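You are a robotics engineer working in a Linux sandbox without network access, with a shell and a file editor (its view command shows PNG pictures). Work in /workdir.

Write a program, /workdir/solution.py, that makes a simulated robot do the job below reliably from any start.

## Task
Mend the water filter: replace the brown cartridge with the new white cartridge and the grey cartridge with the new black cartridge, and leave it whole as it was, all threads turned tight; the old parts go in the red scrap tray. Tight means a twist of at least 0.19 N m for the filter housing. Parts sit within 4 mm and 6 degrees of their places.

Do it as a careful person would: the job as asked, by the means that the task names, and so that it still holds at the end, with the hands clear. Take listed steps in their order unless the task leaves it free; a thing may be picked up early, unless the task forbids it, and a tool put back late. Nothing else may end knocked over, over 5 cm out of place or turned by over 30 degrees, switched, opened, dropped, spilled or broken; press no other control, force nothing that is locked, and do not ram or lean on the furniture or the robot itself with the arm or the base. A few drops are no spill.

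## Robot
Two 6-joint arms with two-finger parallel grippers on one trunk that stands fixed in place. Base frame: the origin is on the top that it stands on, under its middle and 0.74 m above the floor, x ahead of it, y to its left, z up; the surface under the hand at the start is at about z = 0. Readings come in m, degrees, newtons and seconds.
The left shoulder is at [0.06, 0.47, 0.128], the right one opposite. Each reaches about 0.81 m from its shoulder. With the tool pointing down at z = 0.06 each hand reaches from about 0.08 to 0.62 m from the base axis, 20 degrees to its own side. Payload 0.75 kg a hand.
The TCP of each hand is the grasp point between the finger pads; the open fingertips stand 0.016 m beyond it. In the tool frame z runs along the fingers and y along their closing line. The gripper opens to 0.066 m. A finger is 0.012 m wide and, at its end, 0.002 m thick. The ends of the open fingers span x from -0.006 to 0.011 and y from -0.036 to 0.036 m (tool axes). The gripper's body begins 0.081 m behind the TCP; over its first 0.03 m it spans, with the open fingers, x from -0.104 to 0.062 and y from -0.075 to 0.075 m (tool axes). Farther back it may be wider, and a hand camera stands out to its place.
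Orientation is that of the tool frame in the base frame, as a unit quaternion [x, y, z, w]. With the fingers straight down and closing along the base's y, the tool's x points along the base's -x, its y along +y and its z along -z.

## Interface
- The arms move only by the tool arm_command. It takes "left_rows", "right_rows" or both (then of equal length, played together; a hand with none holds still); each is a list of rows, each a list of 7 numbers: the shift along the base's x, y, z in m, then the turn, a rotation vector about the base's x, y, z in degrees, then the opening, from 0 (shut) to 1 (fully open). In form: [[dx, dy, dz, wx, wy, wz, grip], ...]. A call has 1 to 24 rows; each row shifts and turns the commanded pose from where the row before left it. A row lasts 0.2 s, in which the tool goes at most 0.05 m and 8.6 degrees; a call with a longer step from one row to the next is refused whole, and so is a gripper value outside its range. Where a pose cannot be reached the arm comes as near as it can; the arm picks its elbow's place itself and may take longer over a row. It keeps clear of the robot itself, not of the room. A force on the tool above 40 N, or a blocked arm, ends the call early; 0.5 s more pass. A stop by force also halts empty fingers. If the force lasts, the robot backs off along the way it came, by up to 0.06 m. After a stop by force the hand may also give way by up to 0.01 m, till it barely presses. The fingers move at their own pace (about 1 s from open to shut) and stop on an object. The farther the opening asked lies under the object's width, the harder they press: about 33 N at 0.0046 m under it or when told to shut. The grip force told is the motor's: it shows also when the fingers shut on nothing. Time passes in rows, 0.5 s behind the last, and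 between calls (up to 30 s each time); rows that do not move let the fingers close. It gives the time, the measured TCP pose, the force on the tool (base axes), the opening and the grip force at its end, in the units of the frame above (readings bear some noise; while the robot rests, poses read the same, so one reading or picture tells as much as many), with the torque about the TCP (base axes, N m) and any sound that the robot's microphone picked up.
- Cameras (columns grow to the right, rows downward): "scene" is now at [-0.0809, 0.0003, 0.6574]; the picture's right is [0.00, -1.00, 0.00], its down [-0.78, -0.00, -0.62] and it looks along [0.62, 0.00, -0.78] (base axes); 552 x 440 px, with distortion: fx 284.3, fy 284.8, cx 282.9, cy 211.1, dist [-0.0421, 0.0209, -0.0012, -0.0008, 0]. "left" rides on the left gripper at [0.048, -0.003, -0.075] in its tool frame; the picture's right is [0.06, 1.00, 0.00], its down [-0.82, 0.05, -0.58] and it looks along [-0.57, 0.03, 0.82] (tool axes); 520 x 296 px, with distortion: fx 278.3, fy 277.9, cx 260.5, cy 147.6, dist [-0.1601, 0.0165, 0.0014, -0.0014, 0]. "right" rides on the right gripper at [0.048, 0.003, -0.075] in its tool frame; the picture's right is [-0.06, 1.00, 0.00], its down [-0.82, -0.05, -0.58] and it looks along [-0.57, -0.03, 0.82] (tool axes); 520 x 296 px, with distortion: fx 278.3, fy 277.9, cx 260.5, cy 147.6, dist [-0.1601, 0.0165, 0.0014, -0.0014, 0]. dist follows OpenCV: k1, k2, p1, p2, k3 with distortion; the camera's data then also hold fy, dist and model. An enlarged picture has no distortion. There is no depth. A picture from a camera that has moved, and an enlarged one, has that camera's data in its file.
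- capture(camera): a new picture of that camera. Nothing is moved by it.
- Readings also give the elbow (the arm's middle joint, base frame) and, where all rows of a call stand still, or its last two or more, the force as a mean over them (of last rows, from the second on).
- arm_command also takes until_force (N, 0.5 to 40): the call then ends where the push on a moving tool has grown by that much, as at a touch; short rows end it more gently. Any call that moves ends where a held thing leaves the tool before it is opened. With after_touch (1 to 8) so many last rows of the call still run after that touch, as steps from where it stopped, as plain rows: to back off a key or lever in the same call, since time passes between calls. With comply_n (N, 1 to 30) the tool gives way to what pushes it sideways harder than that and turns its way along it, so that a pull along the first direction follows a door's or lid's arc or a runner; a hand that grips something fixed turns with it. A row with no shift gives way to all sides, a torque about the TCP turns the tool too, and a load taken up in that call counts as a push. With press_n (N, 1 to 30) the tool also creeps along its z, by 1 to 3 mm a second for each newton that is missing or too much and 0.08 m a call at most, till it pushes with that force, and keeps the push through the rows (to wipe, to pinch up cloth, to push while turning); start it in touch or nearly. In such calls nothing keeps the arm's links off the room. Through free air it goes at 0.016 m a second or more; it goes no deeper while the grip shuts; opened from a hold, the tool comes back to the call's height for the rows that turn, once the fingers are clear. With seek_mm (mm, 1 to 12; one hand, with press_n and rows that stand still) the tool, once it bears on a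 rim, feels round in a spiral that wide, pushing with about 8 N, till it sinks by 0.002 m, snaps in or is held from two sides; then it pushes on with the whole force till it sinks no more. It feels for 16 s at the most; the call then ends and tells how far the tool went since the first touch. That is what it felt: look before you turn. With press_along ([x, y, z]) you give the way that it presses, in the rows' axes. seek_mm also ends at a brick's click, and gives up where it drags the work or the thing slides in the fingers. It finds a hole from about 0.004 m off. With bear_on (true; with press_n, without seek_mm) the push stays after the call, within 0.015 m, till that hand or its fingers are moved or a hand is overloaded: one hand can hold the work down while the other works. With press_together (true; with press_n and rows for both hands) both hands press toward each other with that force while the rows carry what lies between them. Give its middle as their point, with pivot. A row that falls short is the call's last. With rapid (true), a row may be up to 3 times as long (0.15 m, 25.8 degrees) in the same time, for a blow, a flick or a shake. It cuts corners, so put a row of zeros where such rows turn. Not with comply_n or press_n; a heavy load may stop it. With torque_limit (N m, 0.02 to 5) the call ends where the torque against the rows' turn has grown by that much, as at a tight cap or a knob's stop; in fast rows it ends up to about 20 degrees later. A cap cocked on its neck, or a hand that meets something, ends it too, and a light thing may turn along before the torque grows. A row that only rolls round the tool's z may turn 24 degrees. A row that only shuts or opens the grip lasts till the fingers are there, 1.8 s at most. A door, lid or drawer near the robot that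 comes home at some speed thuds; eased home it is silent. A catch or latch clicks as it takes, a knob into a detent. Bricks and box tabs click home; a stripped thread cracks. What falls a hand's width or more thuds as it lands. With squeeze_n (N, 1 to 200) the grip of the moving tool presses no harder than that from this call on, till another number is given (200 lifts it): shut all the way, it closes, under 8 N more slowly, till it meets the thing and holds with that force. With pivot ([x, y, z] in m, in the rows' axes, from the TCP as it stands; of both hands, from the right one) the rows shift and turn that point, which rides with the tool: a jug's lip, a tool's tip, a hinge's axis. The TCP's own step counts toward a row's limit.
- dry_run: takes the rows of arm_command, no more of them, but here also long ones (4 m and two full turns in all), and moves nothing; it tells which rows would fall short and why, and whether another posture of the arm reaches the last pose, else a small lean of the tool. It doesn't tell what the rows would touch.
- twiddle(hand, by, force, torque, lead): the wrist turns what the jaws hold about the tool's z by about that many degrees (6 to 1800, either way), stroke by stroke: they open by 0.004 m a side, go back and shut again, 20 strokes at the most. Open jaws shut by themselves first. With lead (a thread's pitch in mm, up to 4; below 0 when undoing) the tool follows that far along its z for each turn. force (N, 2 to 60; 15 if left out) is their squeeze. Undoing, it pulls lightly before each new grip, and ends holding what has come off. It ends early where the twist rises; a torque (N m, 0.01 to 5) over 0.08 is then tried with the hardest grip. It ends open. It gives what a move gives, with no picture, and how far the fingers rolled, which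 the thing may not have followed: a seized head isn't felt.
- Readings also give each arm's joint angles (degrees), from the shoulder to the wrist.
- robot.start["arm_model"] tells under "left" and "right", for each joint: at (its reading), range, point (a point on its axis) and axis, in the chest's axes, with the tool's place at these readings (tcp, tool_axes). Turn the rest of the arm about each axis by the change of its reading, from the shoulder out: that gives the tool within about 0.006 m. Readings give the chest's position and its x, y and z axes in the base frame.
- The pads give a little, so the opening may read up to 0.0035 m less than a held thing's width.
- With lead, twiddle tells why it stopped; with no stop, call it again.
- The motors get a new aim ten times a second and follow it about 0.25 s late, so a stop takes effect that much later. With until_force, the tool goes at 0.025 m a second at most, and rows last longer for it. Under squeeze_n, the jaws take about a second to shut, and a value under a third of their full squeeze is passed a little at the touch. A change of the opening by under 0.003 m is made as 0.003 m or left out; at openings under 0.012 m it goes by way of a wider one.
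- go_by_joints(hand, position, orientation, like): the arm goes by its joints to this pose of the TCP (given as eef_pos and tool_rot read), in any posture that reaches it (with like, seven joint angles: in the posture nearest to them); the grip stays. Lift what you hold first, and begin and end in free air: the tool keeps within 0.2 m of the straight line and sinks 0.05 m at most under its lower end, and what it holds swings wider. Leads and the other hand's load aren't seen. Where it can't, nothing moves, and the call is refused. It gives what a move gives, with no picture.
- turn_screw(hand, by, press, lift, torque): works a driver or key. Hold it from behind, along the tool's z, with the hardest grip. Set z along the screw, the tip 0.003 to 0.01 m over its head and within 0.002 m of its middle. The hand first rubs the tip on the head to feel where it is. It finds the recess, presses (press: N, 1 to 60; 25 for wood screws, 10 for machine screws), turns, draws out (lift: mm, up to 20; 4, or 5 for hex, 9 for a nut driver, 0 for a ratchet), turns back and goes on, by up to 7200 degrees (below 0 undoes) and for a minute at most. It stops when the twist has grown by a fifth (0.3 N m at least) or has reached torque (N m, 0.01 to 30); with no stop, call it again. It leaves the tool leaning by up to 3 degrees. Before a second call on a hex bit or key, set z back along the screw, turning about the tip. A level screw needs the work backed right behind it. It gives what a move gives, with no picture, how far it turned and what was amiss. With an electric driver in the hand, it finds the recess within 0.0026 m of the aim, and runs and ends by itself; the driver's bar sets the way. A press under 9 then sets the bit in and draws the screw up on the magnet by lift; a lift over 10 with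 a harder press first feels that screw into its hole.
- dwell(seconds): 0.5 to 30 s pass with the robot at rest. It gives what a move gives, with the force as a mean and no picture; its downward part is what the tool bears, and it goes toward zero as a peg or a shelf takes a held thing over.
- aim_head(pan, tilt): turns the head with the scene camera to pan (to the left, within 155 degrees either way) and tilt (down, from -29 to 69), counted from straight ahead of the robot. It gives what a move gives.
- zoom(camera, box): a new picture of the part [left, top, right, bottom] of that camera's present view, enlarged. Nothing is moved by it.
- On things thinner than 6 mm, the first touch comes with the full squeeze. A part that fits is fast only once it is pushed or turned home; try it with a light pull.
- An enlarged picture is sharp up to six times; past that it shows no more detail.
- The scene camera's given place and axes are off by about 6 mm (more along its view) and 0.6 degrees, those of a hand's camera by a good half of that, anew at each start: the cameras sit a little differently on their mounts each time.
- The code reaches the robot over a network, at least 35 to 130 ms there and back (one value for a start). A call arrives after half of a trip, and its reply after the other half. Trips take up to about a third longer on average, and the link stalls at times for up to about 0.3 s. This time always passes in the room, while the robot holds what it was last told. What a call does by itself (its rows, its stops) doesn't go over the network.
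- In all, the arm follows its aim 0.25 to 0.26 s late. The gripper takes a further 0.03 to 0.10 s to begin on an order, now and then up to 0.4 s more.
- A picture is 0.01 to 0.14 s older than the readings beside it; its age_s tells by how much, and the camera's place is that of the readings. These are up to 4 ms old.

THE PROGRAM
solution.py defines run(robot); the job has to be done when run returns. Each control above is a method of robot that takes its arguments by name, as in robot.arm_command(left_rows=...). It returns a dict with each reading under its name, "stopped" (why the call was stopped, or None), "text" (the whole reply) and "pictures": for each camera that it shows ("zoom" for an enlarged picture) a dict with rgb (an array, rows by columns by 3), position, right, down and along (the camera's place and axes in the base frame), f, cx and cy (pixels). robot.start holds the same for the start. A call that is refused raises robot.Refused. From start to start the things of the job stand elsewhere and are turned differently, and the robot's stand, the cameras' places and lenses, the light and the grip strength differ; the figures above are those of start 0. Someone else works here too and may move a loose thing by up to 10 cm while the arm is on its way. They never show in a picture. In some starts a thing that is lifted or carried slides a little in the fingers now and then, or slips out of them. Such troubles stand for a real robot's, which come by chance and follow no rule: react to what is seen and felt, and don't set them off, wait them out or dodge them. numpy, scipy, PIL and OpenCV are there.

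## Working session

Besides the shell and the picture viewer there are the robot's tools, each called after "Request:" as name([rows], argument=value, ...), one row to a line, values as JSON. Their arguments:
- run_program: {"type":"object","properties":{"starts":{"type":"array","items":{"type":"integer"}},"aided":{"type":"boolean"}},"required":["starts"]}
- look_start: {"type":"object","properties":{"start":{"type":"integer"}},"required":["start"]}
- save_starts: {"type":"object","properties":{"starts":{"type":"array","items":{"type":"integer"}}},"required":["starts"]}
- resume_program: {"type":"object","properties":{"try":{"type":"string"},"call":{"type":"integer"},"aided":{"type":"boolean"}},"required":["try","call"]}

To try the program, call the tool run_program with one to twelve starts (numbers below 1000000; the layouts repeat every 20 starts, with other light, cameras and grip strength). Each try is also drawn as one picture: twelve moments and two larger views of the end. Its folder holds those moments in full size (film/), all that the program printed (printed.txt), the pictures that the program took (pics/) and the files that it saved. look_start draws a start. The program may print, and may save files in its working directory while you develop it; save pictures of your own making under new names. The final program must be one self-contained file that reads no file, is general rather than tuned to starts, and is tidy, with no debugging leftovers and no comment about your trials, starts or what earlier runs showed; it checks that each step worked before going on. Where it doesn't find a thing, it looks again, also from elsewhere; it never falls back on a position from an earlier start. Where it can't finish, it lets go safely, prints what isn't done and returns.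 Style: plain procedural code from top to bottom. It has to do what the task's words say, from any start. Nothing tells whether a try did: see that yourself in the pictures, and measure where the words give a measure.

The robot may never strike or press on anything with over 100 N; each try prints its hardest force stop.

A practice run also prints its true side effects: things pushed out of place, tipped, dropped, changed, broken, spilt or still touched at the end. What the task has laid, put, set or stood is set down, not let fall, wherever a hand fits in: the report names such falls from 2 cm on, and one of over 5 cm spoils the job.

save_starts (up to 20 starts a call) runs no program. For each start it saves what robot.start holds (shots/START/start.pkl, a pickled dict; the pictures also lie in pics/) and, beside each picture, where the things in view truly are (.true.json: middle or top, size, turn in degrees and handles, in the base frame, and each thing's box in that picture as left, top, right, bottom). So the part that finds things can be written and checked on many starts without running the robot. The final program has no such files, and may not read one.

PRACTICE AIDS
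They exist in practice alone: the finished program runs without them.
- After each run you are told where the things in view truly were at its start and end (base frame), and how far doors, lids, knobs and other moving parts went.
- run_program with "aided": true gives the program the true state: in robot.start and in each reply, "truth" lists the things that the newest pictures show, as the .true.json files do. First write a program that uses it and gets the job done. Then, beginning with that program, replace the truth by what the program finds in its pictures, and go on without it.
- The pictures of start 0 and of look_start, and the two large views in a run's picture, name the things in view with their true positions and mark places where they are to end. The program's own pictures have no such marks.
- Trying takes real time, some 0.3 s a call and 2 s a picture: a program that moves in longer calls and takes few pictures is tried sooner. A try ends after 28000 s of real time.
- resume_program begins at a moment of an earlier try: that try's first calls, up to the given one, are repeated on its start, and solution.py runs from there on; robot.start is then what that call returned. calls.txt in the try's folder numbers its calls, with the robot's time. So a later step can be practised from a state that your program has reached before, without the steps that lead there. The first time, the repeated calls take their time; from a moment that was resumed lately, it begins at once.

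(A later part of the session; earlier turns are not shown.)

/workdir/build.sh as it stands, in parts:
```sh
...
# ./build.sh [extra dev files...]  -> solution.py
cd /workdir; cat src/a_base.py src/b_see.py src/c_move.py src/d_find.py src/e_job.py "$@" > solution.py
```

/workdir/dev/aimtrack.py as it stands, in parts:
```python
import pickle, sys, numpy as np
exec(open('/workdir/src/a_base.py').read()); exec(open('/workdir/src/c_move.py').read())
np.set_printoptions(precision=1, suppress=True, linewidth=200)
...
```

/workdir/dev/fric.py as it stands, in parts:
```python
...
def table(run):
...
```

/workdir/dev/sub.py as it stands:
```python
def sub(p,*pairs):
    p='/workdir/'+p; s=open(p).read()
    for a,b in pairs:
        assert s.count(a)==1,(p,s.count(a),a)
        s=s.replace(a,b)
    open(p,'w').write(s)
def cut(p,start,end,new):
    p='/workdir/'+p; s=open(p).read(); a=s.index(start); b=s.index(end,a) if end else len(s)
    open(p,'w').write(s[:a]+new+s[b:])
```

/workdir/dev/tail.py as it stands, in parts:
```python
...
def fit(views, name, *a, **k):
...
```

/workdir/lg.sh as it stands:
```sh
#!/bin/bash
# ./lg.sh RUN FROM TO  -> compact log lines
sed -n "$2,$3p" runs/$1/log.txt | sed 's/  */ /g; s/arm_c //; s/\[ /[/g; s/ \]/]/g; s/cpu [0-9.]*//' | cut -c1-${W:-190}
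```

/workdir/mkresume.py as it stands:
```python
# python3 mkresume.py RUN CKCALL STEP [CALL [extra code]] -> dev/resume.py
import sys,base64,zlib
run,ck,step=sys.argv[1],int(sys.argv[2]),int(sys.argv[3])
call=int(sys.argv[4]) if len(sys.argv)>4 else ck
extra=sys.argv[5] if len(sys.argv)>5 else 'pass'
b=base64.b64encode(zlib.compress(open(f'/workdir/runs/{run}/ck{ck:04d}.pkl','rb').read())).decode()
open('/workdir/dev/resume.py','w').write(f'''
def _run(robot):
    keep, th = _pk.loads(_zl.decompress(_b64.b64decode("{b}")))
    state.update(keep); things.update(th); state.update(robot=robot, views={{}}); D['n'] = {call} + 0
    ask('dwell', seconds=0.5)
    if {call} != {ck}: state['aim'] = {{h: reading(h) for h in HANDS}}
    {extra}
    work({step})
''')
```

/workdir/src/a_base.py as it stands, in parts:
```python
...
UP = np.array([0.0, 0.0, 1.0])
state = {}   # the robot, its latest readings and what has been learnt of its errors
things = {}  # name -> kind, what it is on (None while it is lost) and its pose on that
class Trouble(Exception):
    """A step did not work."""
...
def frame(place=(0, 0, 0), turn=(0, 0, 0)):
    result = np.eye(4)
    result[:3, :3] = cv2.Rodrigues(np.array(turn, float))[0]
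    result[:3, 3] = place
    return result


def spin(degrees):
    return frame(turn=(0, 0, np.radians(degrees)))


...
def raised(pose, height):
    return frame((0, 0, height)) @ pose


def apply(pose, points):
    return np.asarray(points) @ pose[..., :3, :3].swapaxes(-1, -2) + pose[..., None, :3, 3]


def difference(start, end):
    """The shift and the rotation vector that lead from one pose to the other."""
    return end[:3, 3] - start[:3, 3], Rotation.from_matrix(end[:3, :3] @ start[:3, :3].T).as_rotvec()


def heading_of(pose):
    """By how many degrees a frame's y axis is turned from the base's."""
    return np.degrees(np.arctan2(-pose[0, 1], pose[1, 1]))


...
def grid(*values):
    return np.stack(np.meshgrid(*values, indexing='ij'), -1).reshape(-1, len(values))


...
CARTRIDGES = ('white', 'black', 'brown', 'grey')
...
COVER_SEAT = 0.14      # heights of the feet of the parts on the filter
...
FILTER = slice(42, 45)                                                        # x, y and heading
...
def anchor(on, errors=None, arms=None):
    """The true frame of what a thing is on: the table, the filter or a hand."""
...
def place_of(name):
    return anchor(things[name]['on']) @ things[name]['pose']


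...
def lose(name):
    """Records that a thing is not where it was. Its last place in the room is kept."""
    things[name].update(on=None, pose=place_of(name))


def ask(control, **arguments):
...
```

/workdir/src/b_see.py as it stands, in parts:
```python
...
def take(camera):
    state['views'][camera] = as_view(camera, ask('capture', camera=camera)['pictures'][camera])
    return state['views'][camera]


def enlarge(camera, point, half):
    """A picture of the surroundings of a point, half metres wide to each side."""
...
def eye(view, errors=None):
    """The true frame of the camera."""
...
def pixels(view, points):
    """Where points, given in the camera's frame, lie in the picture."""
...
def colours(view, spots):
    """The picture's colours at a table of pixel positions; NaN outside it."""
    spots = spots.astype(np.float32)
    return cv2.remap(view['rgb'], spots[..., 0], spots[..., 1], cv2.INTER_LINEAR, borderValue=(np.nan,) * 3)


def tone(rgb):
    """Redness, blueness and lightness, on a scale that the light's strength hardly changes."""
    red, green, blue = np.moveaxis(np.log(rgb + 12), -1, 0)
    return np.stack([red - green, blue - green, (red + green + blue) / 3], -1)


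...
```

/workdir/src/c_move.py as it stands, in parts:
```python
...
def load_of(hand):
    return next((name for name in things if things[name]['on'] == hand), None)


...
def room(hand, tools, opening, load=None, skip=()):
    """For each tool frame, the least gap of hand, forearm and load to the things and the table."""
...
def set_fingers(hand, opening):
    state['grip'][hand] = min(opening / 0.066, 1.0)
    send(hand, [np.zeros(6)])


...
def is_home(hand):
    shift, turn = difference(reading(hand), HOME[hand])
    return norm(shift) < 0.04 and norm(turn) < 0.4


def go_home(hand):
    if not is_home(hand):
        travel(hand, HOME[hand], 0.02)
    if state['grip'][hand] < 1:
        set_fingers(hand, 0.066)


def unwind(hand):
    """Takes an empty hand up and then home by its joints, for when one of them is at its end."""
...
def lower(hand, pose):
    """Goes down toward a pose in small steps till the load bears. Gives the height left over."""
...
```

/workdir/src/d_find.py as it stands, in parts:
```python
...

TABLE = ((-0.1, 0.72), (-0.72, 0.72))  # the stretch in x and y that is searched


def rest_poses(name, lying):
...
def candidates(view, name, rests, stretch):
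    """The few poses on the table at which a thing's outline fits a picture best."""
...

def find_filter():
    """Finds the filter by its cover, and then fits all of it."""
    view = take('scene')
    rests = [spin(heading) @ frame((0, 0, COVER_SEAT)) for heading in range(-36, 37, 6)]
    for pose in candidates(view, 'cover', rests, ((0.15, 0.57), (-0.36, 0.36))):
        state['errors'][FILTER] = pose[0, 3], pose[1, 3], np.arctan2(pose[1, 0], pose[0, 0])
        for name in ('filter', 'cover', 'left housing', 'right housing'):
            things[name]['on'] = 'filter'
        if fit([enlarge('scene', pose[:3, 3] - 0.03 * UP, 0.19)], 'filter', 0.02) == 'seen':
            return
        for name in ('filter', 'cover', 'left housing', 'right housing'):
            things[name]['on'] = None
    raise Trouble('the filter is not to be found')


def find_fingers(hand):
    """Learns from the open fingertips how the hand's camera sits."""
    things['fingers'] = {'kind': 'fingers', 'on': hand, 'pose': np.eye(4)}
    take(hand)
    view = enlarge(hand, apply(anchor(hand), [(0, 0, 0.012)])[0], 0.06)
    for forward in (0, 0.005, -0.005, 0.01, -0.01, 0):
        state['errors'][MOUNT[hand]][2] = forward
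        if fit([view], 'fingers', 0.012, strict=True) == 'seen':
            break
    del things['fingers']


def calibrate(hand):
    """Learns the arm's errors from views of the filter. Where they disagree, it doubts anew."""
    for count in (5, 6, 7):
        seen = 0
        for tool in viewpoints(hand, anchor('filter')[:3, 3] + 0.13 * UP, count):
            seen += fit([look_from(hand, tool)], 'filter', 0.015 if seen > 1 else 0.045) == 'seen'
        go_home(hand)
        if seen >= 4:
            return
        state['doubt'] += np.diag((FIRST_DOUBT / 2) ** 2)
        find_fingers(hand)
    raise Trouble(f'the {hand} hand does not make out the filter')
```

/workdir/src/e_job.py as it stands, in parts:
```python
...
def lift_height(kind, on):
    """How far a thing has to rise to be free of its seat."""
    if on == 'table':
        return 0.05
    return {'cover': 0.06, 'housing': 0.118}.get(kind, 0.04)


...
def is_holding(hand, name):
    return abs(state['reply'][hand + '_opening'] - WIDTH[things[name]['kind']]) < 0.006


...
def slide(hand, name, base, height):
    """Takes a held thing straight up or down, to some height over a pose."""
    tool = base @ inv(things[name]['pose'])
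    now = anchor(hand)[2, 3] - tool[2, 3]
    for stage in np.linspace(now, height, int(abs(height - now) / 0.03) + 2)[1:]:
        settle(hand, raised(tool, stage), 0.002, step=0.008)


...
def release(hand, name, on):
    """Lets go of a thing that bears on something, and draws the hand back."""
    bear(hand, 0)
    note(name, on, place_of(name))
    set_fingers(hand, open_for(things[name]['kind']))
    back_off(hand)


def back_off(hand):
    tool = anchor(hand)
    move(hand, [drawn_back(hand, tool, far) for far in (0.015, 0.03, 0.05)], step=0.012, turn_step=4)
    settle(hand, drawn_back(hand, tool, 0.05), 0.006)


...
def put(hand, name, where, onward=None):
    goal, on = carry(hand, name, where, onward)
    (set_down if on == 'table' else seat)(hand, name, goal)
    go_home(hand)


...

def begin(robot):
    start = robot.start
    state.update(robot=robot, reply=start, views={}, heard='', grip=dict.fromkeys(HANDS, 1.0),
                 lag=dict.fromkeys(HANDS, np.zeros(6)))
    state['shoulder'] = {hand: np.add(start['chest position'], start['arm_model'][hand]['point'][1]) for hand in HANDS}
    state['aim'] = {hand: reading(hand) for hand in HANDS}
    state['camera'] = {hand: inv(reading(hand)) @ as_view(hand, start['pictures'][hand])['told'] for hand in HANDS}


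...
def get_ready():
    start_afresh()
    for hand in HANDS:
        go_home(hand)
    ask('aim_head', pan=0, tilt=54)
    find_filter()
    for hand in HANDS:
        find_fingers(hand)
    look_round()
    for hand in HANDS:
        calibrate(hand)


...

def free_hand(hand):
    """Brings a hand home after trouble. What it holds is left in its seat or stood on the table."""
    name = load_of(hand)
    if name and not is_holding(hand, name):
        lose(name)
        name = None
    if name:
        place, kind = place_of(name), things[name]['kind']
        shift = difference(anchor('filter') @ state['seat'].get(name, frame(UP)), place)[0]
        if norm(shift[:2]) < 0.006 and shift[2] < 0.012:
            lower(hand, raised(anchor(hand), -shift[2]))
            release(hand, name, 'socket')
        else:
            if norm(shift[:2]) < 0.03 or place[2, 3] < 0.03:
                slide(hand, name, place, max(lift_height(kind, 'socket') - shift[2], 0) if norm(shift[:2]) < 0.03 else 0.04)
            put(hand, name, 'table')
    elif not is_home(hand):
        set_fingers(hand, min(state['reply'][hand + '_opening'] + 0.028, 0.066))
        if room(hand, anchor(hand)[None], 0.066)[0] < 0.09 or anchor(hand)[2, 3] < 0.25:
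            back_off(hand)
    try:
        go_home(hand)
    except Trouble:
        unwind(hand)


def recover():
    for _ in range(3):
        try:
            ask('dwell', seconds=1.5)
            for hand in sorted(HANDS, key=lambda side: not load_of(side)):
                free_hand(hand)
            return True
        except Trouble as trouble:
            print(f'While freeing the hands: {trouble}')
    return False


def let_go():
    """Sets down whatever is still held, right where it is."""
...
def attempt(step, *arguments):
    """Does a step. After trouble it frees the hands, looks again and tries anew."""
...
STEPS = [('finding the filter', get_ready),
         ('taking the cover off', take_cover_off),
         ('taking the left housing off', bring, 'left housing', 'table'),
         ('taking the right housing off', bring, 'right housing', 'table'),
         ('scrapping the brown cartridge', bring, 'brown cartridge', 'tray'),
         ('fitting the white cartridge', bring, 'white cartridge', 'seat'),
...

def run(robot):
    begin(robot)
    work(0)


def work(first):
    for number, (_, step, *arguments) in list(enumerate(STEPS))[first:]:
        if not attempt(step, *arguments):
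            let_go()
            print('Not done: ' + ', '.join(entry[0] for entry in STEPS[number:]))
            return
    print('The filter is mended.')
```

```bash
cd /workdir && python3 - <<'E'
exec(open('/workdir/dev/sub.py').read())
cut('src/d_find.py','def find_filter():','def find_fingers','''def find_filter():
    """Finds the filter by its cover, turning the head if need be, and then fits all of it."""
    rests = [spin(heading) @ frame((0, 0, COVER_SEAT)) for heading in range(-36, 37, 6)]
    parts = ('filter', 'cover', 'left housing', 'right housing')
    for pan in (0, 20, -20):
        ask('aim_head', pan=pan, tilt=HEAD_TILT)
        for pose in candidates(take('scene'), 'cover', rests, ((0.15, 0.57), (-0.36, 0.36))):
            state['errors'][FILTER] = pose[0, 3], pose[1, 3], np.radians(heading_of(pose))
            for name in parts:
                things[name]['on'] = 'filter'
            if fit([enlarge('scene', pose[:3, 3] - 0.03 * UP, 0.19)], 'filter', 0.02) == 'seen':
                return
            for name in parts:
                things[name]['on'] = None
    raise Trouble('the filter is not to be found')


''')
sub('src/d_find.py',("that is searched\n","that is searched\nHEAD_TILT = 54\n"))
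sub('src/e_job.py',("""    ask('aim_head', pan=0, tilt=54)
    find_filter()
""","""    find_filter()
    ask('aim_head', pan=0, tilt=HEAD_TILT)
"""))
cut('src/e_job.py','def run(robot):',None,'''def run(robot):
    begin(robot)
    for number, (_, step, *arguments) in enumerate(STEPS):
        if not attempt(step, *arguments):
            let_go()
            print('Not done: ' + ', '.join(entry[0] for entry in STEPS[number:]))
            return
    print('The filter is mended.')
''')
sub('mkresume.py',("def _run(robot):","def begin(robot):"),("    work({step})\n","    STEPS[:{step}] = []\n"))
E
awk 'length>120 {print FILENAME":"FNR": "$0}' src/*.py; for f in src/*.py; do tail -c 60 $f | od -c | tail -2 | head -1; done
```

```text
src/b_see.py:266:     allowed = [np.full(len(mark['edges']), max(5 if name in ('tray', 'leaflet') else 2, 0.0012 * mark['scale'] / mark['noise']))
src/d_find.py:79:     leans = {'cover': [], 'housing': [(0.0045, -0.0025, 21), (0.002, 0, 10)]}.get(kind, [(0, 0.007, 18), (0, 0.0035, 9)])
src/e_job.py:528:         points = apply(inv(eye(view)) @ anchor('filter'), grid([-0.02], y + np.linspace(-0.008, 0.008, 5), np.linspace(0.085, 0.11, 5)))
src/e_job.py:561:                 slide(hand, name, place, max(lift_height(kind, 'socket') - shift[2], 0) if norm(shift[:2]) < 0.03 else 0.04)
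0000060   u   r   n       r   e   p   l   y  \n  \n  \n
0000060   r   n       '   s   e   e   n   '  \n  \n  \n
0000060   i   g   h   t   s   [   -   1   ]  \n  \n  \n
0000060   e       f   i   l   t   e   r   '   )  \n  \n
0000060   s       m   e   n   d   e   d   .   '   )  \n
```

```bash
cd /workdir && python3 - <<'E'
exec(open('/workdir/dev/sub.py').read())
sub('src/b_see.py',
("""    allowed = [np.full(len(mark['edges']), max(5 if name in ('tray', 'leaflet') else 2, 0.0012 * mark['scale'] / mark['noise']))
""","""    leeway = 5 if name in ('tray', 'leaflet') else 2
    allowed = [np.full(len(mark['edges']), max(leeway, 0.0012 * mark['scale'] / mark['noise']))
"""))
sub('src/d_find.py',
("""    leans = {'cover': [], 'housing': [(0.0045, -0.0025, 21), (0.002, 0, 10)]}.get(kind, [(0, 0.007, 18), (0, 0.0035, 9)])
    return [np.eye(4)] + [spin(heading) @ frame((out, 0, up), (0, np.radians(tilt), 0))
                          for out, up, tilt in leans for heading in range(0, 360, 15)]
""","""    leans = {'cover': [], 'housing': [(0.0045, -0.0025, 21), (0.002, 0, 10)],
             **dict.fromkeys(CARTRIDGES, [(0, 0.007, 18), (0, 0.0035, 9)])}
    return [np.eye(4)] + [spin(heading) @ frame((out, 0, up), (0, np.radians(tilt), 0))
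                          for out, up, tilt in leans[kind] for heading in range(0, 360, 15)]
"""),
("""    raise Trouble(f'the {hand} hand does not make out the filter')
""","""    raise Trouble(f'the {hand} hand does not make out the filter')

"""))
sub('src/e_job.py',
("""        points = apply(inv(eye(view)) @ anchor('filter'), grid([-0.02], y + np.linspace(-0.008, 0.008, 5), np.linspace(0.085, 0.11, 5)))
        redness.append(np.median(tone(colours(view, pixels(view, points)[None]))[0] @ (1, -1, 0)))
""","""        patch = grid([-0.02], y + np.linspace(-0.008, 0.008, 5), np.linspace(0.085, 0.11, 5))
        spots = pixels(view, apply(inv(eye(view)) @ anchor('filter'), patch))
        redness.append(np.median(tone(colours(view, spots[None]))[0] @ (1, -1, 0)))
"""))
cut('src/e_job.py','def free_hand(hand):','def recover','''def put_away(hand, name):
    """Leaves a held thing in its seat if it is all but there, or else stands it on the table."""
    place = place_of(name)
    shift = difference(anchor('filter') @ state['seat'].get(name, frame(UP)), place)[0]
    if norm(shift[:2]) < 0.006 and shift[2] < 0.012:
        lower(hand, raised(anchor(hand), -shift[2]))
        return release(hand, name, 'socket')
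    if norm(shift[:2]) < 0.03:
        slide(hand, name, place, max(lift_height(things[name]['kind'], 'socket') - shift[2], 0))
    elif place[2, 3] < 0.03:
        slide(hand, name, place, 0.04)
    put(hand, name, 'table')


def free_hand(hand):
    """Brings a hand home, empty, after trouble."""
    name = load_of(hand)
    if name and not is_holding(hand, name):
        lose(name)
    if load_of(hand):
        put_away(hand, name)
    elif not is_home(hand):
        set_fingers(hand, min(state['reply'][hand + '_opening'] + 0.028, 0.066))
        if anchor(hand)[2, 3] < 0.25 or room(hand, anchor(hand)[None], 0.066)[0] < 0.09:
            back_off(hand)
    try:
        go_home(hand)
    except Trouble:
        unwind(hand)


''')
sub('src/c_move.py',("""-0.5))}


LONGEST""","""-0.5))}
LONGEST"""))
E
cat > build.sh <<'E'
#!/bin/bash
# ./build.sh [extra dev files...]  -> solution.py ; without arguments: the final program
cd /workdir
if [ $# = 0 ]; then cat src/a_base.py src/b_see.py src/c_move.py src/d_find.py src/e_job.py | grep -v '# DEV$' > solution.py
else cat src/a_base.py src/b_see.py src/c_move.py src/d_find.py src/e_job.py "$@" > solution.py; fi
E
./build.sh && python3 -c "
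import ast,re
s=open('solution.py').read(); t=ast.parse(s)
names=[n.name for n in t.body if isinstance(n,ast.FunctionDef)]+[x.id for n in t.body if isinstance(n,ast.Assign) for y in n.targets for x in ast.walk(y) if isinstance(x,ast.Name)]
print([n for n in names if len(re.findall(r'\b'+n+r'\b',s))<2], len(s.splitlines()))
print([n.name for n in t.body if isinstance(n,ast.FunctionDef) and not ast.get_docstring(n) and n.end_lineno-n.lineno>4])
import builtins,importlib.util
spec=importlib.util.spec_from_file_location('s','solution.py'); m=importlib.util.module_from_spec(spec); spec.loader.exec_module(m)
import symtable
def walk(tb):
    for x in tb.get_symbols():
        if x.is_global() and x.is_referenced() and not hasattr(m,x.get_name()) and not hasattr(builtins,x.get_name()): print('undefined',x.get_name(),tb.get_name())
    for c in tb.get_children(): walk(c)
walk(symtable.symtable(s,'s','exec'))
"; ./build.sh dev/tail.py; rm -rf snap/src036; cp -r src snap/src036
```

```text
['run'] 1645
['cartridge', 'ask', 'as_view', 'looks', 'set_down', 'is_at', 'begin', 'get_ready', 'take_cover_off', 'recover', 'run']
undefined a top
undefined b top
undefined y top
undefined x top
undefined z top
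undefined xs top
undefined ys top
undefined r top
undefined kind top
undefined hand top
```

Request:
run_program(starts=[61,62,63,64,65,66,67,68,69,70,71,72])

```text
start 61: the program ran to its end; ended at 1414 s after 1007 calls; force stops 0; side effects: none; picture: runs/036_start61/film.png
truly, at the start (base frame, m): white cartridge middle [0.392, 0.1, 0.06], turned 75.0 degrees; black cartridge middle [0.238, 0.075, 0.06], turned 151.0 degrees; filter housing middle [0.38, -0.04, 0.115], turned -90.0 degrees; filter housing middle [0.38, -0.18, 0.115], turned -90.0 degrees; white filter cover middle [0.38, -0.11, 0.176], turned -90.0 degrees; brown cartridge middle [0.38, -0.04, 0.096], turned -90.0 degrees; grey cartridge middle [0.38, -0.18, 0.096], turned -90.0 degrees; red scrap tray top [0.32, -0.42, 0.004], turned -90.0 degrees; red scrap tray middle [0.32, -0.42, 0.02], turned -90.0 degrees
truly, at the end (base frame, m): white cartridge middle [0.38, -0.039, 0.096], turned 41.0 degrees; black cartridge middle [0.381, -0.18, 0.096], turned 120.0 degrees; filter housing middle [0.38, -0.04, 0.115], turned -57.0 degrees; filter housing middle [0.38, -0.18, 0.115], turned -77.0 degrees; white filter cover middle [0.379, -0.11, 0.176], turned -91.0 degrees; brown cartridge middle [0.323, -0.466, 0.064], turned -166.0 degrees; grey cartridge middle [0.323, -0.375, 0.064], turned -149.0 degrees; red scrap tray top [0.32, -0.42, 0.004], turned -90.0 degrees; red scrap tray middle [0.32, -0.42, 0.02], turned -90.0 degrees
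The filter is mended.
calls 1007 clock 1411.3 cpu 189

start 62: the program ran to its end; ended at 1226 s after 911 calls; force stops 0; side effects: none; picture: runs/036_start62/film.png
truly, at the start (base frame, m): white cartridge middle [0.114, 0.023, 0.06], turned 36.0 degrees; black cartridge middle [0.216, -0.071, 0.06], turned 1.0 degrees; filter housing middle [0.33, -0.04, 0.115], turned -90.0 degrees; filter housing middle [0.33, -0.18, 0.115], turned -90.0 degrees; white filter cover middle [0.33, -0.11, 0.176], turned -90.0 degrees; brown cartridge middle [0.33, -0.04, 0.096], turned -90.0 degrees; grey cartridge middle [0.33, -0.18, 0.096], turned -90.0 degrees; red scrap tray top [0.27, -0.42, 0.004], turned -90.0 degrees; red scrap tray middle [0.27, -0.42, 0.02], turned -90.0 degrees; leaflet middle [0.539, 0.242, 0.133], turned -89.0 degrees
truly, at the end (base frame, m): white cartridge middle [0.329, -0.04, 0.096], turned 94.0 degrees; black cartridge middle [0.329, -0.18, 0.096], turned 67.0 degrees; filter housing middle [0.33, -0.04, 0.115], turned -68.0 degrees; filter housing middle [0.33, -0.18, 0.115], turned -80.0 degrees; white filter cover middle [0.33, -0.11, 0.176], turned -90.0 degrees; brown cartridge middle [0.271, -0.465, 0.064], turned -148.0 degrees; grey cartridge middle [0.273, -0.375, 0.064], turned -149.0 degrees; red scrap tray top [0.27, -0.42, 0.004], turned -90.0 degrees; red scrap tray middle [0.27, -0.42, 0.02], turned -90.0 degrees; leaflet middle [0.539, 0.242, 0.133], turned -89.0 degrees
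The filter is mended.
calls 911 clock 1222.6 cpu 178

start 63: the program ran to its end; ended at 1248 s after 940 calls; force stops 0; side effects: none; picture: runs/036_start63/film.png
truly, at the start (base frame, m): white cartridge middle [0.266, 0.282, 0.06], turned 170.0 degrees; black cartridge middle [0.388, 0.268, 0.06], turned 130.0 degrees; filter housing middle [0.33, 0.11, 0.115], turned -90.0 degrees; filter housing middle [0.33, -0.03, 0.115], turned -90.0 degrees; white filter cover middle [0.33, 0.04, 0.176], turned -90.0 degrees; brown cartridge middle [0.33, 0.11, 0.096], turned -90.0 degrees; grey cartridge middle [0.33, -0.03, 0.096], turned -90.0 degrees; red scrap tray top [0.27, -0.27, 0.004], turned -90.0 degrees; red scrap tray middle [0.27, -0.27, 0.02], turned -90.0 degrees; leaflet middle [0.607, 0.309, 0.133], turned -77.0 degrees
truly, at the end (base frame, m): white cartridge middle [0.329, 0.11, 0.096], turned 149.0 degrees; black cartridge middle [0.33, -0.03, 0.096], turned 77.0 degrees; filter housing middle [0.33, 0.11, 0.115], turned -39.0 degrees; filter housing middle [0.33, -0.03, 0.115], turned 5.0 degrees; white filter cover middle [0.33, 0.04, 0.176], turned -90.0 degrees; brown cartridge middle [0.275, -0.318, 0.064], turned -106.0 degrees; grey cartridge middle [0.274, -0.225, 0.064], turned -149.0 degrees; red scrap tray top [0.27, -0.27, 0.004], turned -90.0 degrees; red scrap tray middle [0.27, -0.27, 0.02], turned -90.0 degrees; leaflet middle [0.607, 0.309, 0.133], turned -77.0 degrees
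The filter is mended.
calls 940 clock 1245.2 cpu 172

start 64: the program ran to its end; ended at 1272 s after 952 calls; force stops 0; side effects: none; picture: runs/036_start64/film.png
truly, at the start (base frame, m): white cartridge middle [0.22, -0.055, 0.06], turned 158.0 degrees; black cartridge middle [0.23, 0.124, 0.06], turned 170.0 degrees; filter housing middle [0.33, -0.04, 0.115], turned -90.0 degrees; filter housing middle [0.33, -0.18, 0.115], turned -90.0 degrees; white filter cover middle [0.33, -0.11, 0.176], turned -90.0 degrees; brown cartridge middle [0.33, -0.04, 0.096], turned -90.0 degrees; grey cartridge middle [0.33, -0.18, 0.096], turned -90.0 degrees; red scrap tray top [0.27, -0.42, 0.004], turned -90.0 degrees; red scrap tray middle [0.27, -0.42, 0.02], turned -90.0 degrees
truly, at the end (base frame, m): white cartridge middle [0.329, -0.041, 0.096], turned 164.0 degrees; black cartridge middle [0.331, -0.179, 0.096], turned 137.0 degrees; filter housing middle [0.33, -0.04, 0.115], turned -50.0 degrees; filter housing middle [0.33, -0.18, 0.115], turned -10.0 degrees; white filter cover middle [0.329, -0.111, 0.176], turned -90.0 degrees; brown cartridge middle [0.273, -0.465, 0.064], turned -144.0 degrees; grey cartridge middle [0.271, -0.375, 0.064], turned -149.0 degrees; red scrap tray top [0.27, -0.42, 0.004], turned -90.0 degrees; red scrap tray middle [0.27, -0.42, 0.02], turned -90.0 degrees
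The filter is mended.
calls 952 clock 1269.2 cpu 173

start 65: the program ran to its end; ended at 1287 s after 971 calls; force stops 0; side effects: none; picture: runs/036_start65/film.png
truly, at the start (base frame, m): white cartridge middle [0.422, 0.033, 0.06], turned -120.0 degrees; black cartridge middle [0.281, 0.277, 0.06], turned -124.0 degrees; filter housing middle [0.33, 0.06, 0.115], turned -90.0 degrees; filter housing middle [0.33, -0.08, 0.115], turned -90.0 degrees; white filter cover middle [0.33, -0.01, 0.176], turned -90.0 degrees; brown cartridge middle [0.33, 0.06, 0.096], turned -90.0 degrees; grey cartridge middle [0.33, -0.08, 0.096], turned -90.0 degrees; red scrap tray top [0.27, -0.32, 0.004], turned -90.0 degrees; red scrap tray middle [0.27, -0.32, 0.02], turned -90.0 degrees
truly, at the end (base frame, m): white cartridge middle [0.33, 0.059, 0.096], turned -126.0 degrees; black cartridge middle [0.331, -0.08, 0.096], turned 174.0 degrees; filter housing middle [0.33, 0.06, 0.115], turned -76.0 degrees; filter housing middle [0.33, -0.08, 0.115], turned -67.0 degrees; white filter cover middle [0.33, -0.01, 0.176], turned -90.0 degrees; brown cartridge middle [0.274, -0.365, 0.064], turned -137.0 degrees; grey cartridge middle [0.273, -0.276, 0.064], turned -150.0 degrees; red scrap tray top [0.27, -0.32, 0.004], turned -90.0 degrees; red scrap tray middle [0.27, -0.32, 0.02], turned -90.0 degrees
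The filter is mended.
calls 971 clock 1284.4 cpu 169

start 66: the program ran to its end; ended at 1264 s after 928 calls; force stops 0; side effects: none; picture: runs/036_start66/film.png
truly, at the start (base frame, m): white cartridge middle [0.196, 0.315, 0.06], turned 78.0 degrees; black cartridge middle [0.075, 0.184, 0.06], turned 107.0 degrees; filter housing middle [0.33, 0.11, 0.115], turned -90.0 degrees; filter housing middle [0.33, -0.03, 0.115], turned -90.0 degrees; white filter cover middle [0.33, 0.04, 0.176], turned -90.0 degrees; brown cartridge middle [0.33, 0.11, 0.096], turned -90.0 degrees; grey cartridge middle [0.33, -0.03, 0.096], turned -90.0 degrees; red scrap tray top [0.27, -0.27, 0.004], turned -90.0 degrees; leaflet middle [0.542, 0.298, 0.133], turned -95.0 degrees; red scrap tray middle [0.27, -0.27, 0.02], turned -90.0 degrees
truly, at the end (base frame, m): white cartridge middle [0.329, 0.11, 0.096], turned 70.0 degrees; black cartridge middle [0.33, -0.03, 0.096], turned 114.0 degrees; filter housing middle [0.33, 0.11, 0.115], turned -39.0 degrees; filter housing middle [0.33, -0.03, 0.115], turned -90.0 degrees; white filter cover middle [0.33, 0.04, 0.176], turned -90.0 degrees; brown cartridge middle [0.272, -0.315, 0.064], turned -105.0 degrees; grey cartridge middle [0.271, -0.225, 0.064], turned -76.0 degrees; red scrap tray top [0.27, -0.27, 0.004], turned -90.0 degrees; red scrap tray middle [0.27, -0.27, 0.02], turned -90.0 degrees; leaflet middle [0.542, 0.298, 0.133], turned -95.0 degrees
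The filter is mended.
calls 928 clock 1260.3 cpu 170

start 67: the program ran to its end; ended at 1453 s after 1034 calls; force stops 0; side effects: none; picture: runs/036_start67/film.png
truly, at the start (base frame, m): white cartridge middle [0.104, 0.087, 0.06], turned 147.0 degrees; black cartridge middle [0.252, 0.039, 0.06], turned -102.0 degrees; filter housing middle [0.33, 0.16, 0.115], turned -90.0 degrees; filter housing middle [0.33, 0.02, 0.115], turned -90.0 degrees; white filter cover middle [0.33, 0.09, 0.176], turned -90.0 degrees; brown cartridge middle [0.33, 0.16, 0.096], turned -90.0 degrees; grey cartridge middle [0.33, 0.02, 0.096], turned -90.0 degrees; red scrap tray top [0.27, -0.22, 0.004], turned -90.0 degrees; red scrap tray middle [0.27, -0.22, 0.02], turned -90.0 degrees; leaflet middle [0.59, 0.353, 0.133], turned -86.0 degrees
truly, at the end (base frame, m): white cartridge middle [0.33, 0.161, 0.096], turned 135.0 degrees; black cartridge middle [0.329, 0.02, 0.096], turned -139.0 degrees; filter housing middle [0.33, 0.16, 0.115], turned -16.0 degrees; filter housing middle [0.33, 0.02, 0.115], turned -90.0 degrees; white filter cover middle [0.33, 0.09, 0.176], turned -90.0 degrees; brown cartridge middle [0.272, -0.175, 0.064], turned -75.0 degrees; grey cartridge middle [0.271, -0.265, 0.064], turned -59.0 degrees; red scrap tray top [0.27, -0.22, 0.004], turned -90.0 degrees; leaflet middle [0.59, 0.353, 0.133], turned -86.0 degrees; red scrap tray middle [0.27, -0.22, 0.02], turned -90.0 degrees
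Trouble: the cover is not where it was
The filter is mended.
calls 1034 clock 1449.6 cpu 184

start 68: the program ran to its end; ended at 1284 s after 957 calls; force stops 0; side effects: none; picture: runs/036_start68/film.png
truly, at the start (base frame, m): white cartridge middle [0.271, 0.007, 0.06], turned 177.0 degrees; black cartridge middle [0.339, 0.21, 0.06], turned 14.0 degrees; filter housing middle [0.38, 0.06, 0.115], turned -90.0 degrees; filter housing middle [0.38, -0.08, 0.115], turned -90.0 degrees; white filter cover middle [0.38, -0.01, 0.176], turned -90.0 degrees; brown cartridge middle [0.38, 0.06, 0.096], turned -90.0 degrees; grey cartridge middle [0.38, -0.08, 0.096], turned -90.0 degrees; red scrap tray top [0.32, -0.32, 0.004], turned -90.0 degrees; red scrap tray middle [0.32, -0.32, 0.02], turned -90.0 degrees
truly, at the end (base frame, m): white cartridge middle [0.38, 0.059, 0.096], turned 177.0 degrees; black cartridge middle [0.38, -0.079, 0.096], turned 35.0 degrees; filter housing middle [0.38, 0.06, 0.115], turned -91.0 degrees; filter housing middle [0.38, -0.08, 0.115], turned -42.0 degrees; white filter cover middle [0.38, -0.01, 0.176], turned -89.0 degrees; brown cartridge middle [0.323, -0.365, 0.064], turned -119.0 degrees; grey cartridge middle [0.322, -0.275, 0.064], turned -149.0 degrees; red scrap tray top [0.32, -0.32, 0.004], turned -90.0 degrees; red scrap tray middle [0.32, -0.32, 0.02], turned -90.0 degrees
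The filter is mended.
calls 957 clock 1280.3 cpu 177

start 69: the program ran to its end; ended at 1251 s after 936 calls; force stops 0; side effects: none; picture: runs/036_start69/film.png
truly, at the start (base frame, m): white cartridge middle [0.268, 0.078, 0.06], turned -145.0 degrees; black cartridge middle [0.311, 0.225, 0.06], turned -136.0 degrees; filter housing middle [0.38, 0.06, 0.115], turned -90.0 degrees; filter housing middle [0.38, -0.08, 0.115], turned -90.0 degrees; white filter cover middle [0.38, -0.01, 0.176], turned -90.0 degrees; brown cartridge middle [0.38, 0.06, 0.096], turned -90.0 degrees; grey cartridge middle [0.38, -0.08, 0.096], turned -90.0 degrees; red scrap tray top [0.32, -0.32, 0.004], turned -90.0 degrees; red scrap tray middle [0.32, -0.32, 0.02], turned -90.0 degrees
truly, at the end (base frame, m): white cartridge middle [0.381, 0.059, 0.096], turned -137.0 degrees; black cartridge middle [0.379, -0.081, 0.096], turned -122.0 degrees; filter housing middle [0.38, 0.06, 0.115], turned -84.0 degrees; filter housing middle [0.38, -0.08, 0.115], turned -43.0 degrees; white filter cover middle [0.38, -0.01, 0.176], turned -90.0 degrees; brown cartridge middle [0.32, -0.365, 0.064], turned -120.0 degrees; grey cartridge middle [0.321, -0.275, 0.064], turned -149.0 degrees; red scrap tray top [0.32, -0.32, 0.004], turned -90.0 degrees; red scrap tray middle [0.32, -0.32, 0.02], turned -90.0 degrees
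The filter is mended.
calls 936 clock 1247.9 cpu 171

start 70: the program ran to its end; ended at 1281 s after 920 calls; force stops 0; side effects: none; picture: runs/036_start70/film.png
truly, at the start (base frame, m): white cartridge middle [0.089, 0.288, 0.06], turned 92.0 degrees; black cartridge middle [0.346, 0.395, 0.06], turned -114.0 degrees; filter housing middle [0.33, 0.16, 0.115], turned -90.0 degrees; filter housing middle [0.33, 0.02, 0.115], turned -90.0 degrees; white filter cover middle [0.33, 0.09, 0.176], turned -90.0 degrees; brown cartridge middle [0.33, 0.16, 0.096], turned -90.0 degrees; grey cartridge middle [0.33, 0.02, 0.096], turned -90.0 degrees; red scrap tray top [0.27, -0.22, 0.004], turned -90.0 degrees; red scrap tray middle [0.27, -0.22, 0.02], turned -90.0 degrees
truly, at the end (base frame, m): white cartridge middle [0.329, 0.16, 0.096], turned 120.0 degrees; black cartridge middle [0.329, 0.02, 0.096], turned -155.0 degrees; filter housing middle [0.33, 0.16, 0.115], turned -84.0 degrees; filter housing middle [0.33, 0.02, 0.115], turned -160.0 degrees; white filter cover middle [0.33, 0.09, 0.176], turned -90.0 degrees; brown cartridge middle [0.274, -0.172, 0.064], turned -75.0 degrees; grey cartridge middle [0.273, -0.264, 0.064], turned -61.0 degrees; red scrap tray top [0.27, -0.22, 0.004], turned -90.0 degrees; leaflet middle [0.613, 0.448, 0.133], turned -87.0 degrees; red scrap tray middle [0.27, -0.22, 0.02], turned -90.0 degrees
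The filter is mended.
calls 920 clock 1277.5 cpu 183

start 71: the program ran to its end; ended at 1286 s after 921 calls; force stops 0; side effects: none; picture: runs/036_start71/film.png
truly, at the start (base frame, m): white cartridge middle [0.278, 0.286, 0.06], turned -167.0 degrees; black cartridge middle [0.181, 0.05, 0.06], turned 163.0 degrees; filter housing middle [0.33, 0.11, 0.115], turned -90.0 degrees; filter housing middle [0.33, -0.03, 0.115], turned -90.0 degrees; white filter cover middle [0.33, 0.04, 0.176], turned -90.0 degrees; brown cartridge middle [0.33, 0.11, 0.096], turned -90.0 degrees; grey cartridge middle [0.33, -0.03, 0.096], turned -90.0 degrees; red scrap tray top [0.27, -0.27, 0.004], turned -90.0 degrees; red scrap tray middle [0.27, -0.27, 0.02], turned -90.0 degrees
truly, at the end (base frame, m): white cartridge middle [0.329, 0.109, 0.096], turned 169.0 degrees; black cartridge middle [0.329, -0.029, 0.096], turned 154.0 degrees; filter housing middle [0.33, 0.11, 0.115], turned -76.0 degrees; filter housing middle [0.33, -0.03, 0.115], turned -37.0 degrees; white filter cover middle [0.014, 0.129, 0.036], turned 0.0 degrees; brown cartridge middle [0.272, -0.312, 0.064], turned -106.0 degrees; grey cartridge middle [0.273, -0.223, 0.064], turned -78.0 degrees; red scrap tray top [0.27, -0.27, 0.004], turned -90.0 degrees; red scrap tray middle [0.27, -0.27, 0.02], turned -90.0 degrees
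Trouble: the cover is not where it was
Trouble: the left hand finds no clear way
While freeing the hands: the left hand finds no clear way
While freeing the hands: the left hand finds no clear way
While freeing the hands: the left hand finds no clear way
Not done: putting the cover on, checking on the brown cartridge, checking on the grey cartridge
calls 921 clock 1285.7 cpu 219

start 72: the program ran to its end; ended at 1157 s after 806 calls; force stops 0; side effects: none; picture: runs/036_start72/film.png
truly, at the start (base frame, m): white cartridge middle [0.387, 0.315, 0.06], turned -67.0 degrees; black cartridge middle [0.203, 0.133, 0.06], turned 126.0 degrees; filter housing middle [0.38, 0.11, 0.115], turned -90.0 degrees; filter housing middle [0.38, -0.03, 0.115], turned -90.0 degrees; white filter cover middle [0.38, 0.04, 0.176], turned -90.0 degrees; brown cartridge middle [0.38, 0.11, 0.096], turned -90.0 degrees; grey cartridge middle [0.38, -0.03, 0.096], turned -90.0 degrees; red scrap tray top [0.32, -0.27, 0.004], turned -90.0 degrees; red scrap tray middle [0.32, -0.27, 0.02], turned -90.0 degrees; leaflet middle [0.596, 0.281, 0.133], turned -100.0 degrees
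truly, at the end (base frame, m): white cartridge middle [0.379, 0.11, 0.096], turned -107.0 degrees; black cartridge middle [0.379, -0.031, 0.096], turned 94.0 degrees; filter housing middle [0.38, 0.11, 0.115], turned -79.0 degrees; filter housing middle [0.105, -0.243, 0.067], turned -44.0 degrees; white filter cover middle [0.252, 0.36, 0.036], turned -120.0 degrees; brown cartridge middle [0.32, -0.317, 0.064], turned -150.0 degrees; grey cartridge middle [0.322, -0.224, 0.064], turned -77.0 degrees; red scrap tray top [0.32, -0.27, 0.004], turned -90.0 degrees; red scrap tray middle [0.32, -0.27, 0.02], turned -90.0 degrees
Trouble: the right hand finds no clear way
Trouble: the right hand finds no clear way
Trouble: the right hand finds no clear way
Trouble: the right hand finds no clear way
Trouble: the right hand finds no clear way
Not done: screwing the right housing on, putting the cover on, checking on the brown cartridge, checking on the grey cartridge
calls 806 clock 1157.3 cpu 205
```

```bash
cd /workdir && n=$(grep -n "STEP \[10\]" runs/036_start71/log.txt | cut -d: -f1); W=170 ./lg.sh 036_start71 $n $((n+62)) | grep -v "^ FIT.*\['scene'\] -> seen"; echo ======; n=$(grep -n "STEP \[9\]" runs/036_start72/log.txt | cut -d: -f1); W=170 ./lg.sh 036_start72 $n $((n+48)) | grep -v "^ FIT.*\['scene'\] -> seen"
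```

```text
STEP [10] bring ('cover', 'seat') (call 855)
> bring cover seat (call 855)
 > survey (call 855)
 < survey  []
 > locate cover (call 856)
 < locate  c=[0.1015 0.1828 0.036] tilt=0.0 yaw=89.8
 > plan cover seat (call 856)
 < plan  [{'hand': 'left', 'picking': 1.13, 'placing': 1.15}, None] c=[0.1015 0.1828 0.036] tilt=0.0 yaw=89.8
 > go_home right (call 856)
 < go_home  
 > pick left cover (call 856)
 > approach left cover (call 856)
 #857 l t=1161.9 n=1 d [0. 0. 0.] [0. 0. 0.] p [0.2739 0.5081 0.3435] F [-1.2, -0.3, -2.4] T [0.03, -0.21, -0.01] o 0.0359 
 > travel left (call 857)
 #858 l t=1165.5 n=15 d [-183.7 -322.9 -206.3] [-1. -23.6 -2.] p [0.0905 0.1908 0.1358] F [1.1, 7.7, -1.5] T [0.24, 0.02, 0.11] o 0.0359 
 < travel  
 FIT287 cover table ['left'] -> seen m/v/w 117/117/182 sur 0 c=[0.1006 0.1815 0.036] tilt=0.0 yaw=89.5 
 #860 l t=1167.2 n=3 d [9.9 -2. -36.6] [-0.4 -0.5 -0.9] p [0.0975 0.1827 0.1036] F [-1.2, -0.4, 4.4] T [0.18, 0.05, 0.11] o 0.0359 
 #861 l t=1168.0 n=1 d [1.7 6. 0.8] [-0.8 0.1 -0.4] p [0.0994 0.189 0.0964] F [-2.3, -9.4, -0.1] T [0.21, 0.01, 0.12] o 0.0359 
 #862 l t=1168.7 n=1 d [-1.2 -2.4 9.5] [-1.7 0.2 -0.2] p [0.0997 0.1879 0.1047] F [0.1, -7.9, -1.5] T [-0.01, 0.05, 0.07] o 0.0359 
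 FIT288 cover table ['left'] -> gone m/v/w 0/107/163 sur 0 c=[0.1006 0.1815 0.036] tilt=0.0 yaw=89.5 
 FIT289 cover table ['scene'] -> gone m/v/w 9/70/111 sur 0 c=[0.1006 0.1815 0.036] tilt=0.0 yaw=89.5 
 ! approach TROUBLE the cover is not where it was
 ! pick TROUBLE the cover is not where it was
! bring TROUBLE the cover is not where it was
> recover (call 864)
 #865 dwell r t=1171.7 n=1 d [0. 0. 0.] [0. 0. 0.] p [0.2798 -0.497 0.3481] F [1.2, -0.6, -1.9] T [-0.01, -0.16, -0.02] o 0.0656 {'seconds': 1.5} 
 #866 l t=1172.9 n=1 d [0. 0. 0.] [0. 0. 0.] p [0.0997 0.1883 0.105] F [-0.1, -4.3, -3.4] T [-0.21, 0.09, -0.12] o 0.064 
 #867 l t=1174.7 n=6 d [-17. 0.8 48.2] [-0.4 -0.1 0.4] p [0.084 0.1891 0.1508] F [0.9, -1.0, -5.7] T [-0.19, 0.04, -0.12] o 0.064 
 #868 l t=1175.4 n=1 d [-1.3 0.1 1.4] [-0.2 0.1 -0.2] p [0.0831 0.1893 0.1518] F [1.1, -0.4, -6.4] T [-0.22, -0.01, -0.08] o 0.064 
 > go_home left (call 868)
 > travel left 0.02 (call 868)
 #869 l t=1178.8 n=14 d [195. 315.9 173.1] [2.2 27.1 1.1] p [0.2753 0.5006 0.3322] F [-5.9, -1.1, -7.2] T [-0.11, -0.22, 0.0] o 0.064 
 < travel  
 #870 l t=1179.5 n=1 d [0. 0. 0.] [0. 0. 0.] p [0.2759 0.5019 0.3325] F [-5.9, -1.7, -6.9] T [-0.04, -0.24, 0.01] o 0.064 
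 < go_home  
 > go_home right (call 870)
 < go_home  
< recover  True
> bring cover seat (call 870)
 > survey (call 870)
 < survey  []
 > locate cover (call 871)
 FIT294 cover socket ['sceneZ'] -> gone m/v/w 8/186/197 sur 0 c=[0.3346 0.0351 0.176] tilt=0.0 yaw=-0.3 
 FIT295 cover socket ['sceneZ'] -> gone m/v/w 7/185/196 sur 0 c=[0.3346 0.0351 0.176] tilt=0.0 yaw=-0.3 
 > search cover (call 875)
 FIT296 cover table ['sceneZ'] -> seen m/v/w 216/218/218 sur 0 c=[0.0172 0.1285 0.036] tilt=0.0 yaw=89.4 
 < search  True c=[0.0172 0.1285 0.036] tilt=0.0 yaw=89.4
 < locate  c=[0.0172 0.1285 0.036] tilt=0.0 yaw=89.4
 > plan cover seat (call 876)
 < plan  [{'hand': 'left', 'picking': 5.19, 'placing': inf}, {'hand': 'left', 'picking': inf, 'placing': 0.92}] c=[0.0172 0.1285 0.036] tilt=0.0 yaw=89.4
 > go_home right (call 876)
 < go_home  
 > pick left cover (call 876)
======
STEP [9] put_housing_on ('right housing',) (call 781)
> bring black cartridge seat (call 781)
 > survey (call 781)
 < survey  []
 > locate black cartridge (call 782)
 < locate  c=[0.3753 -0.0288 0.0961] tilt=0.6
 FIT280 black cartridge socket ['sceneZ'] -> seen m/v/w 111/116/116 sur 0 c=[0.375 -0.0288 0.0964] tilt=0.6 
 > locate black cartridge (call 783)
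 < locate  c=[0.375 -0.0288 0.0964] tilt=0.6
< bring  c=[0.375 -0.0288 0.0964] tilt=0.6
> bring right housing seat (call 783)
 > survey (call 783)
 < survey  []
 > locate right housing (call 784)
 < locate  c=[0.1036 -0.2437 0.067] tilt=0.0
 > plan right housing seat (call 784)
 < plan  [{'hand': 'right', 'picking': 1.05, 'placing': 1.75}, None] c=[0.1036 -0.2437 0.067] tilt=0.0
 > go_home left (call 784)
 < go_home  
 > pick right right housing (call 784)
 > approach right right housing (call 784)
 #785 r t=1091.4 n=1 d [0. 0. 0.] [0. 0. 0.] p [0.291 -0.5081 0.3402] F [0.1, -0.2, -0.6] T [0.03, 0.01, 0.04] o 0.066 
 > travel right (call 785)
 ! travel TROUBLE the right hand finds no clear way
 ! approach TROUBLE the right hand finds no clear way
 ! pick TROUBLE the right hand finds no clear way
! bring TROUBLE the right hand finds no clear way
> recover (call 785)
 #786 dwell r t=1100.1 n=1 d [0. 0. 0.] [0. 0. 0.] p [0.291 -0.5081 0.3401] F [-0.1, 0.2, 0.1] T [0.03, 0.0, -0.01] o 0.066 {'seconds': 1.5} 
 > go_home left (call 786)
 < go_home  
 > go_home right (call 786)
 < go_home  
< recover  True
> bring black cartridge seat (call 786)
 > survey (call 786)
```

```bash
cd /workdir && python3 - <<'E'
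import cv2,numpy as np,glob
ims=[]
for s in (71,72):
    f=sorted(glob.glob(f'runs/036_start{s}/film/*.png')); print(f[-4:])
    ims.append(cv2.imread(f'runs/036_start{s}/film.png')[600:])
cv2.imwrite('pics/z.png',np.vstack(ims))
E
```

```text
['runs/036_start71/film/08_944s.png', 'runs/036_start71/film/09_1125s.png', 'runs/036_start71/film/10_1180s.png', 'runs/036_start71/film/11_1286s.png']
['runs/036_start72/film/08_1085s.png', 'runs/036_start72/film/09_1103s.png', 'runs/036_start72/film/10_1132s.png', 'runs/036_start72/film/11_1157s.png']
```

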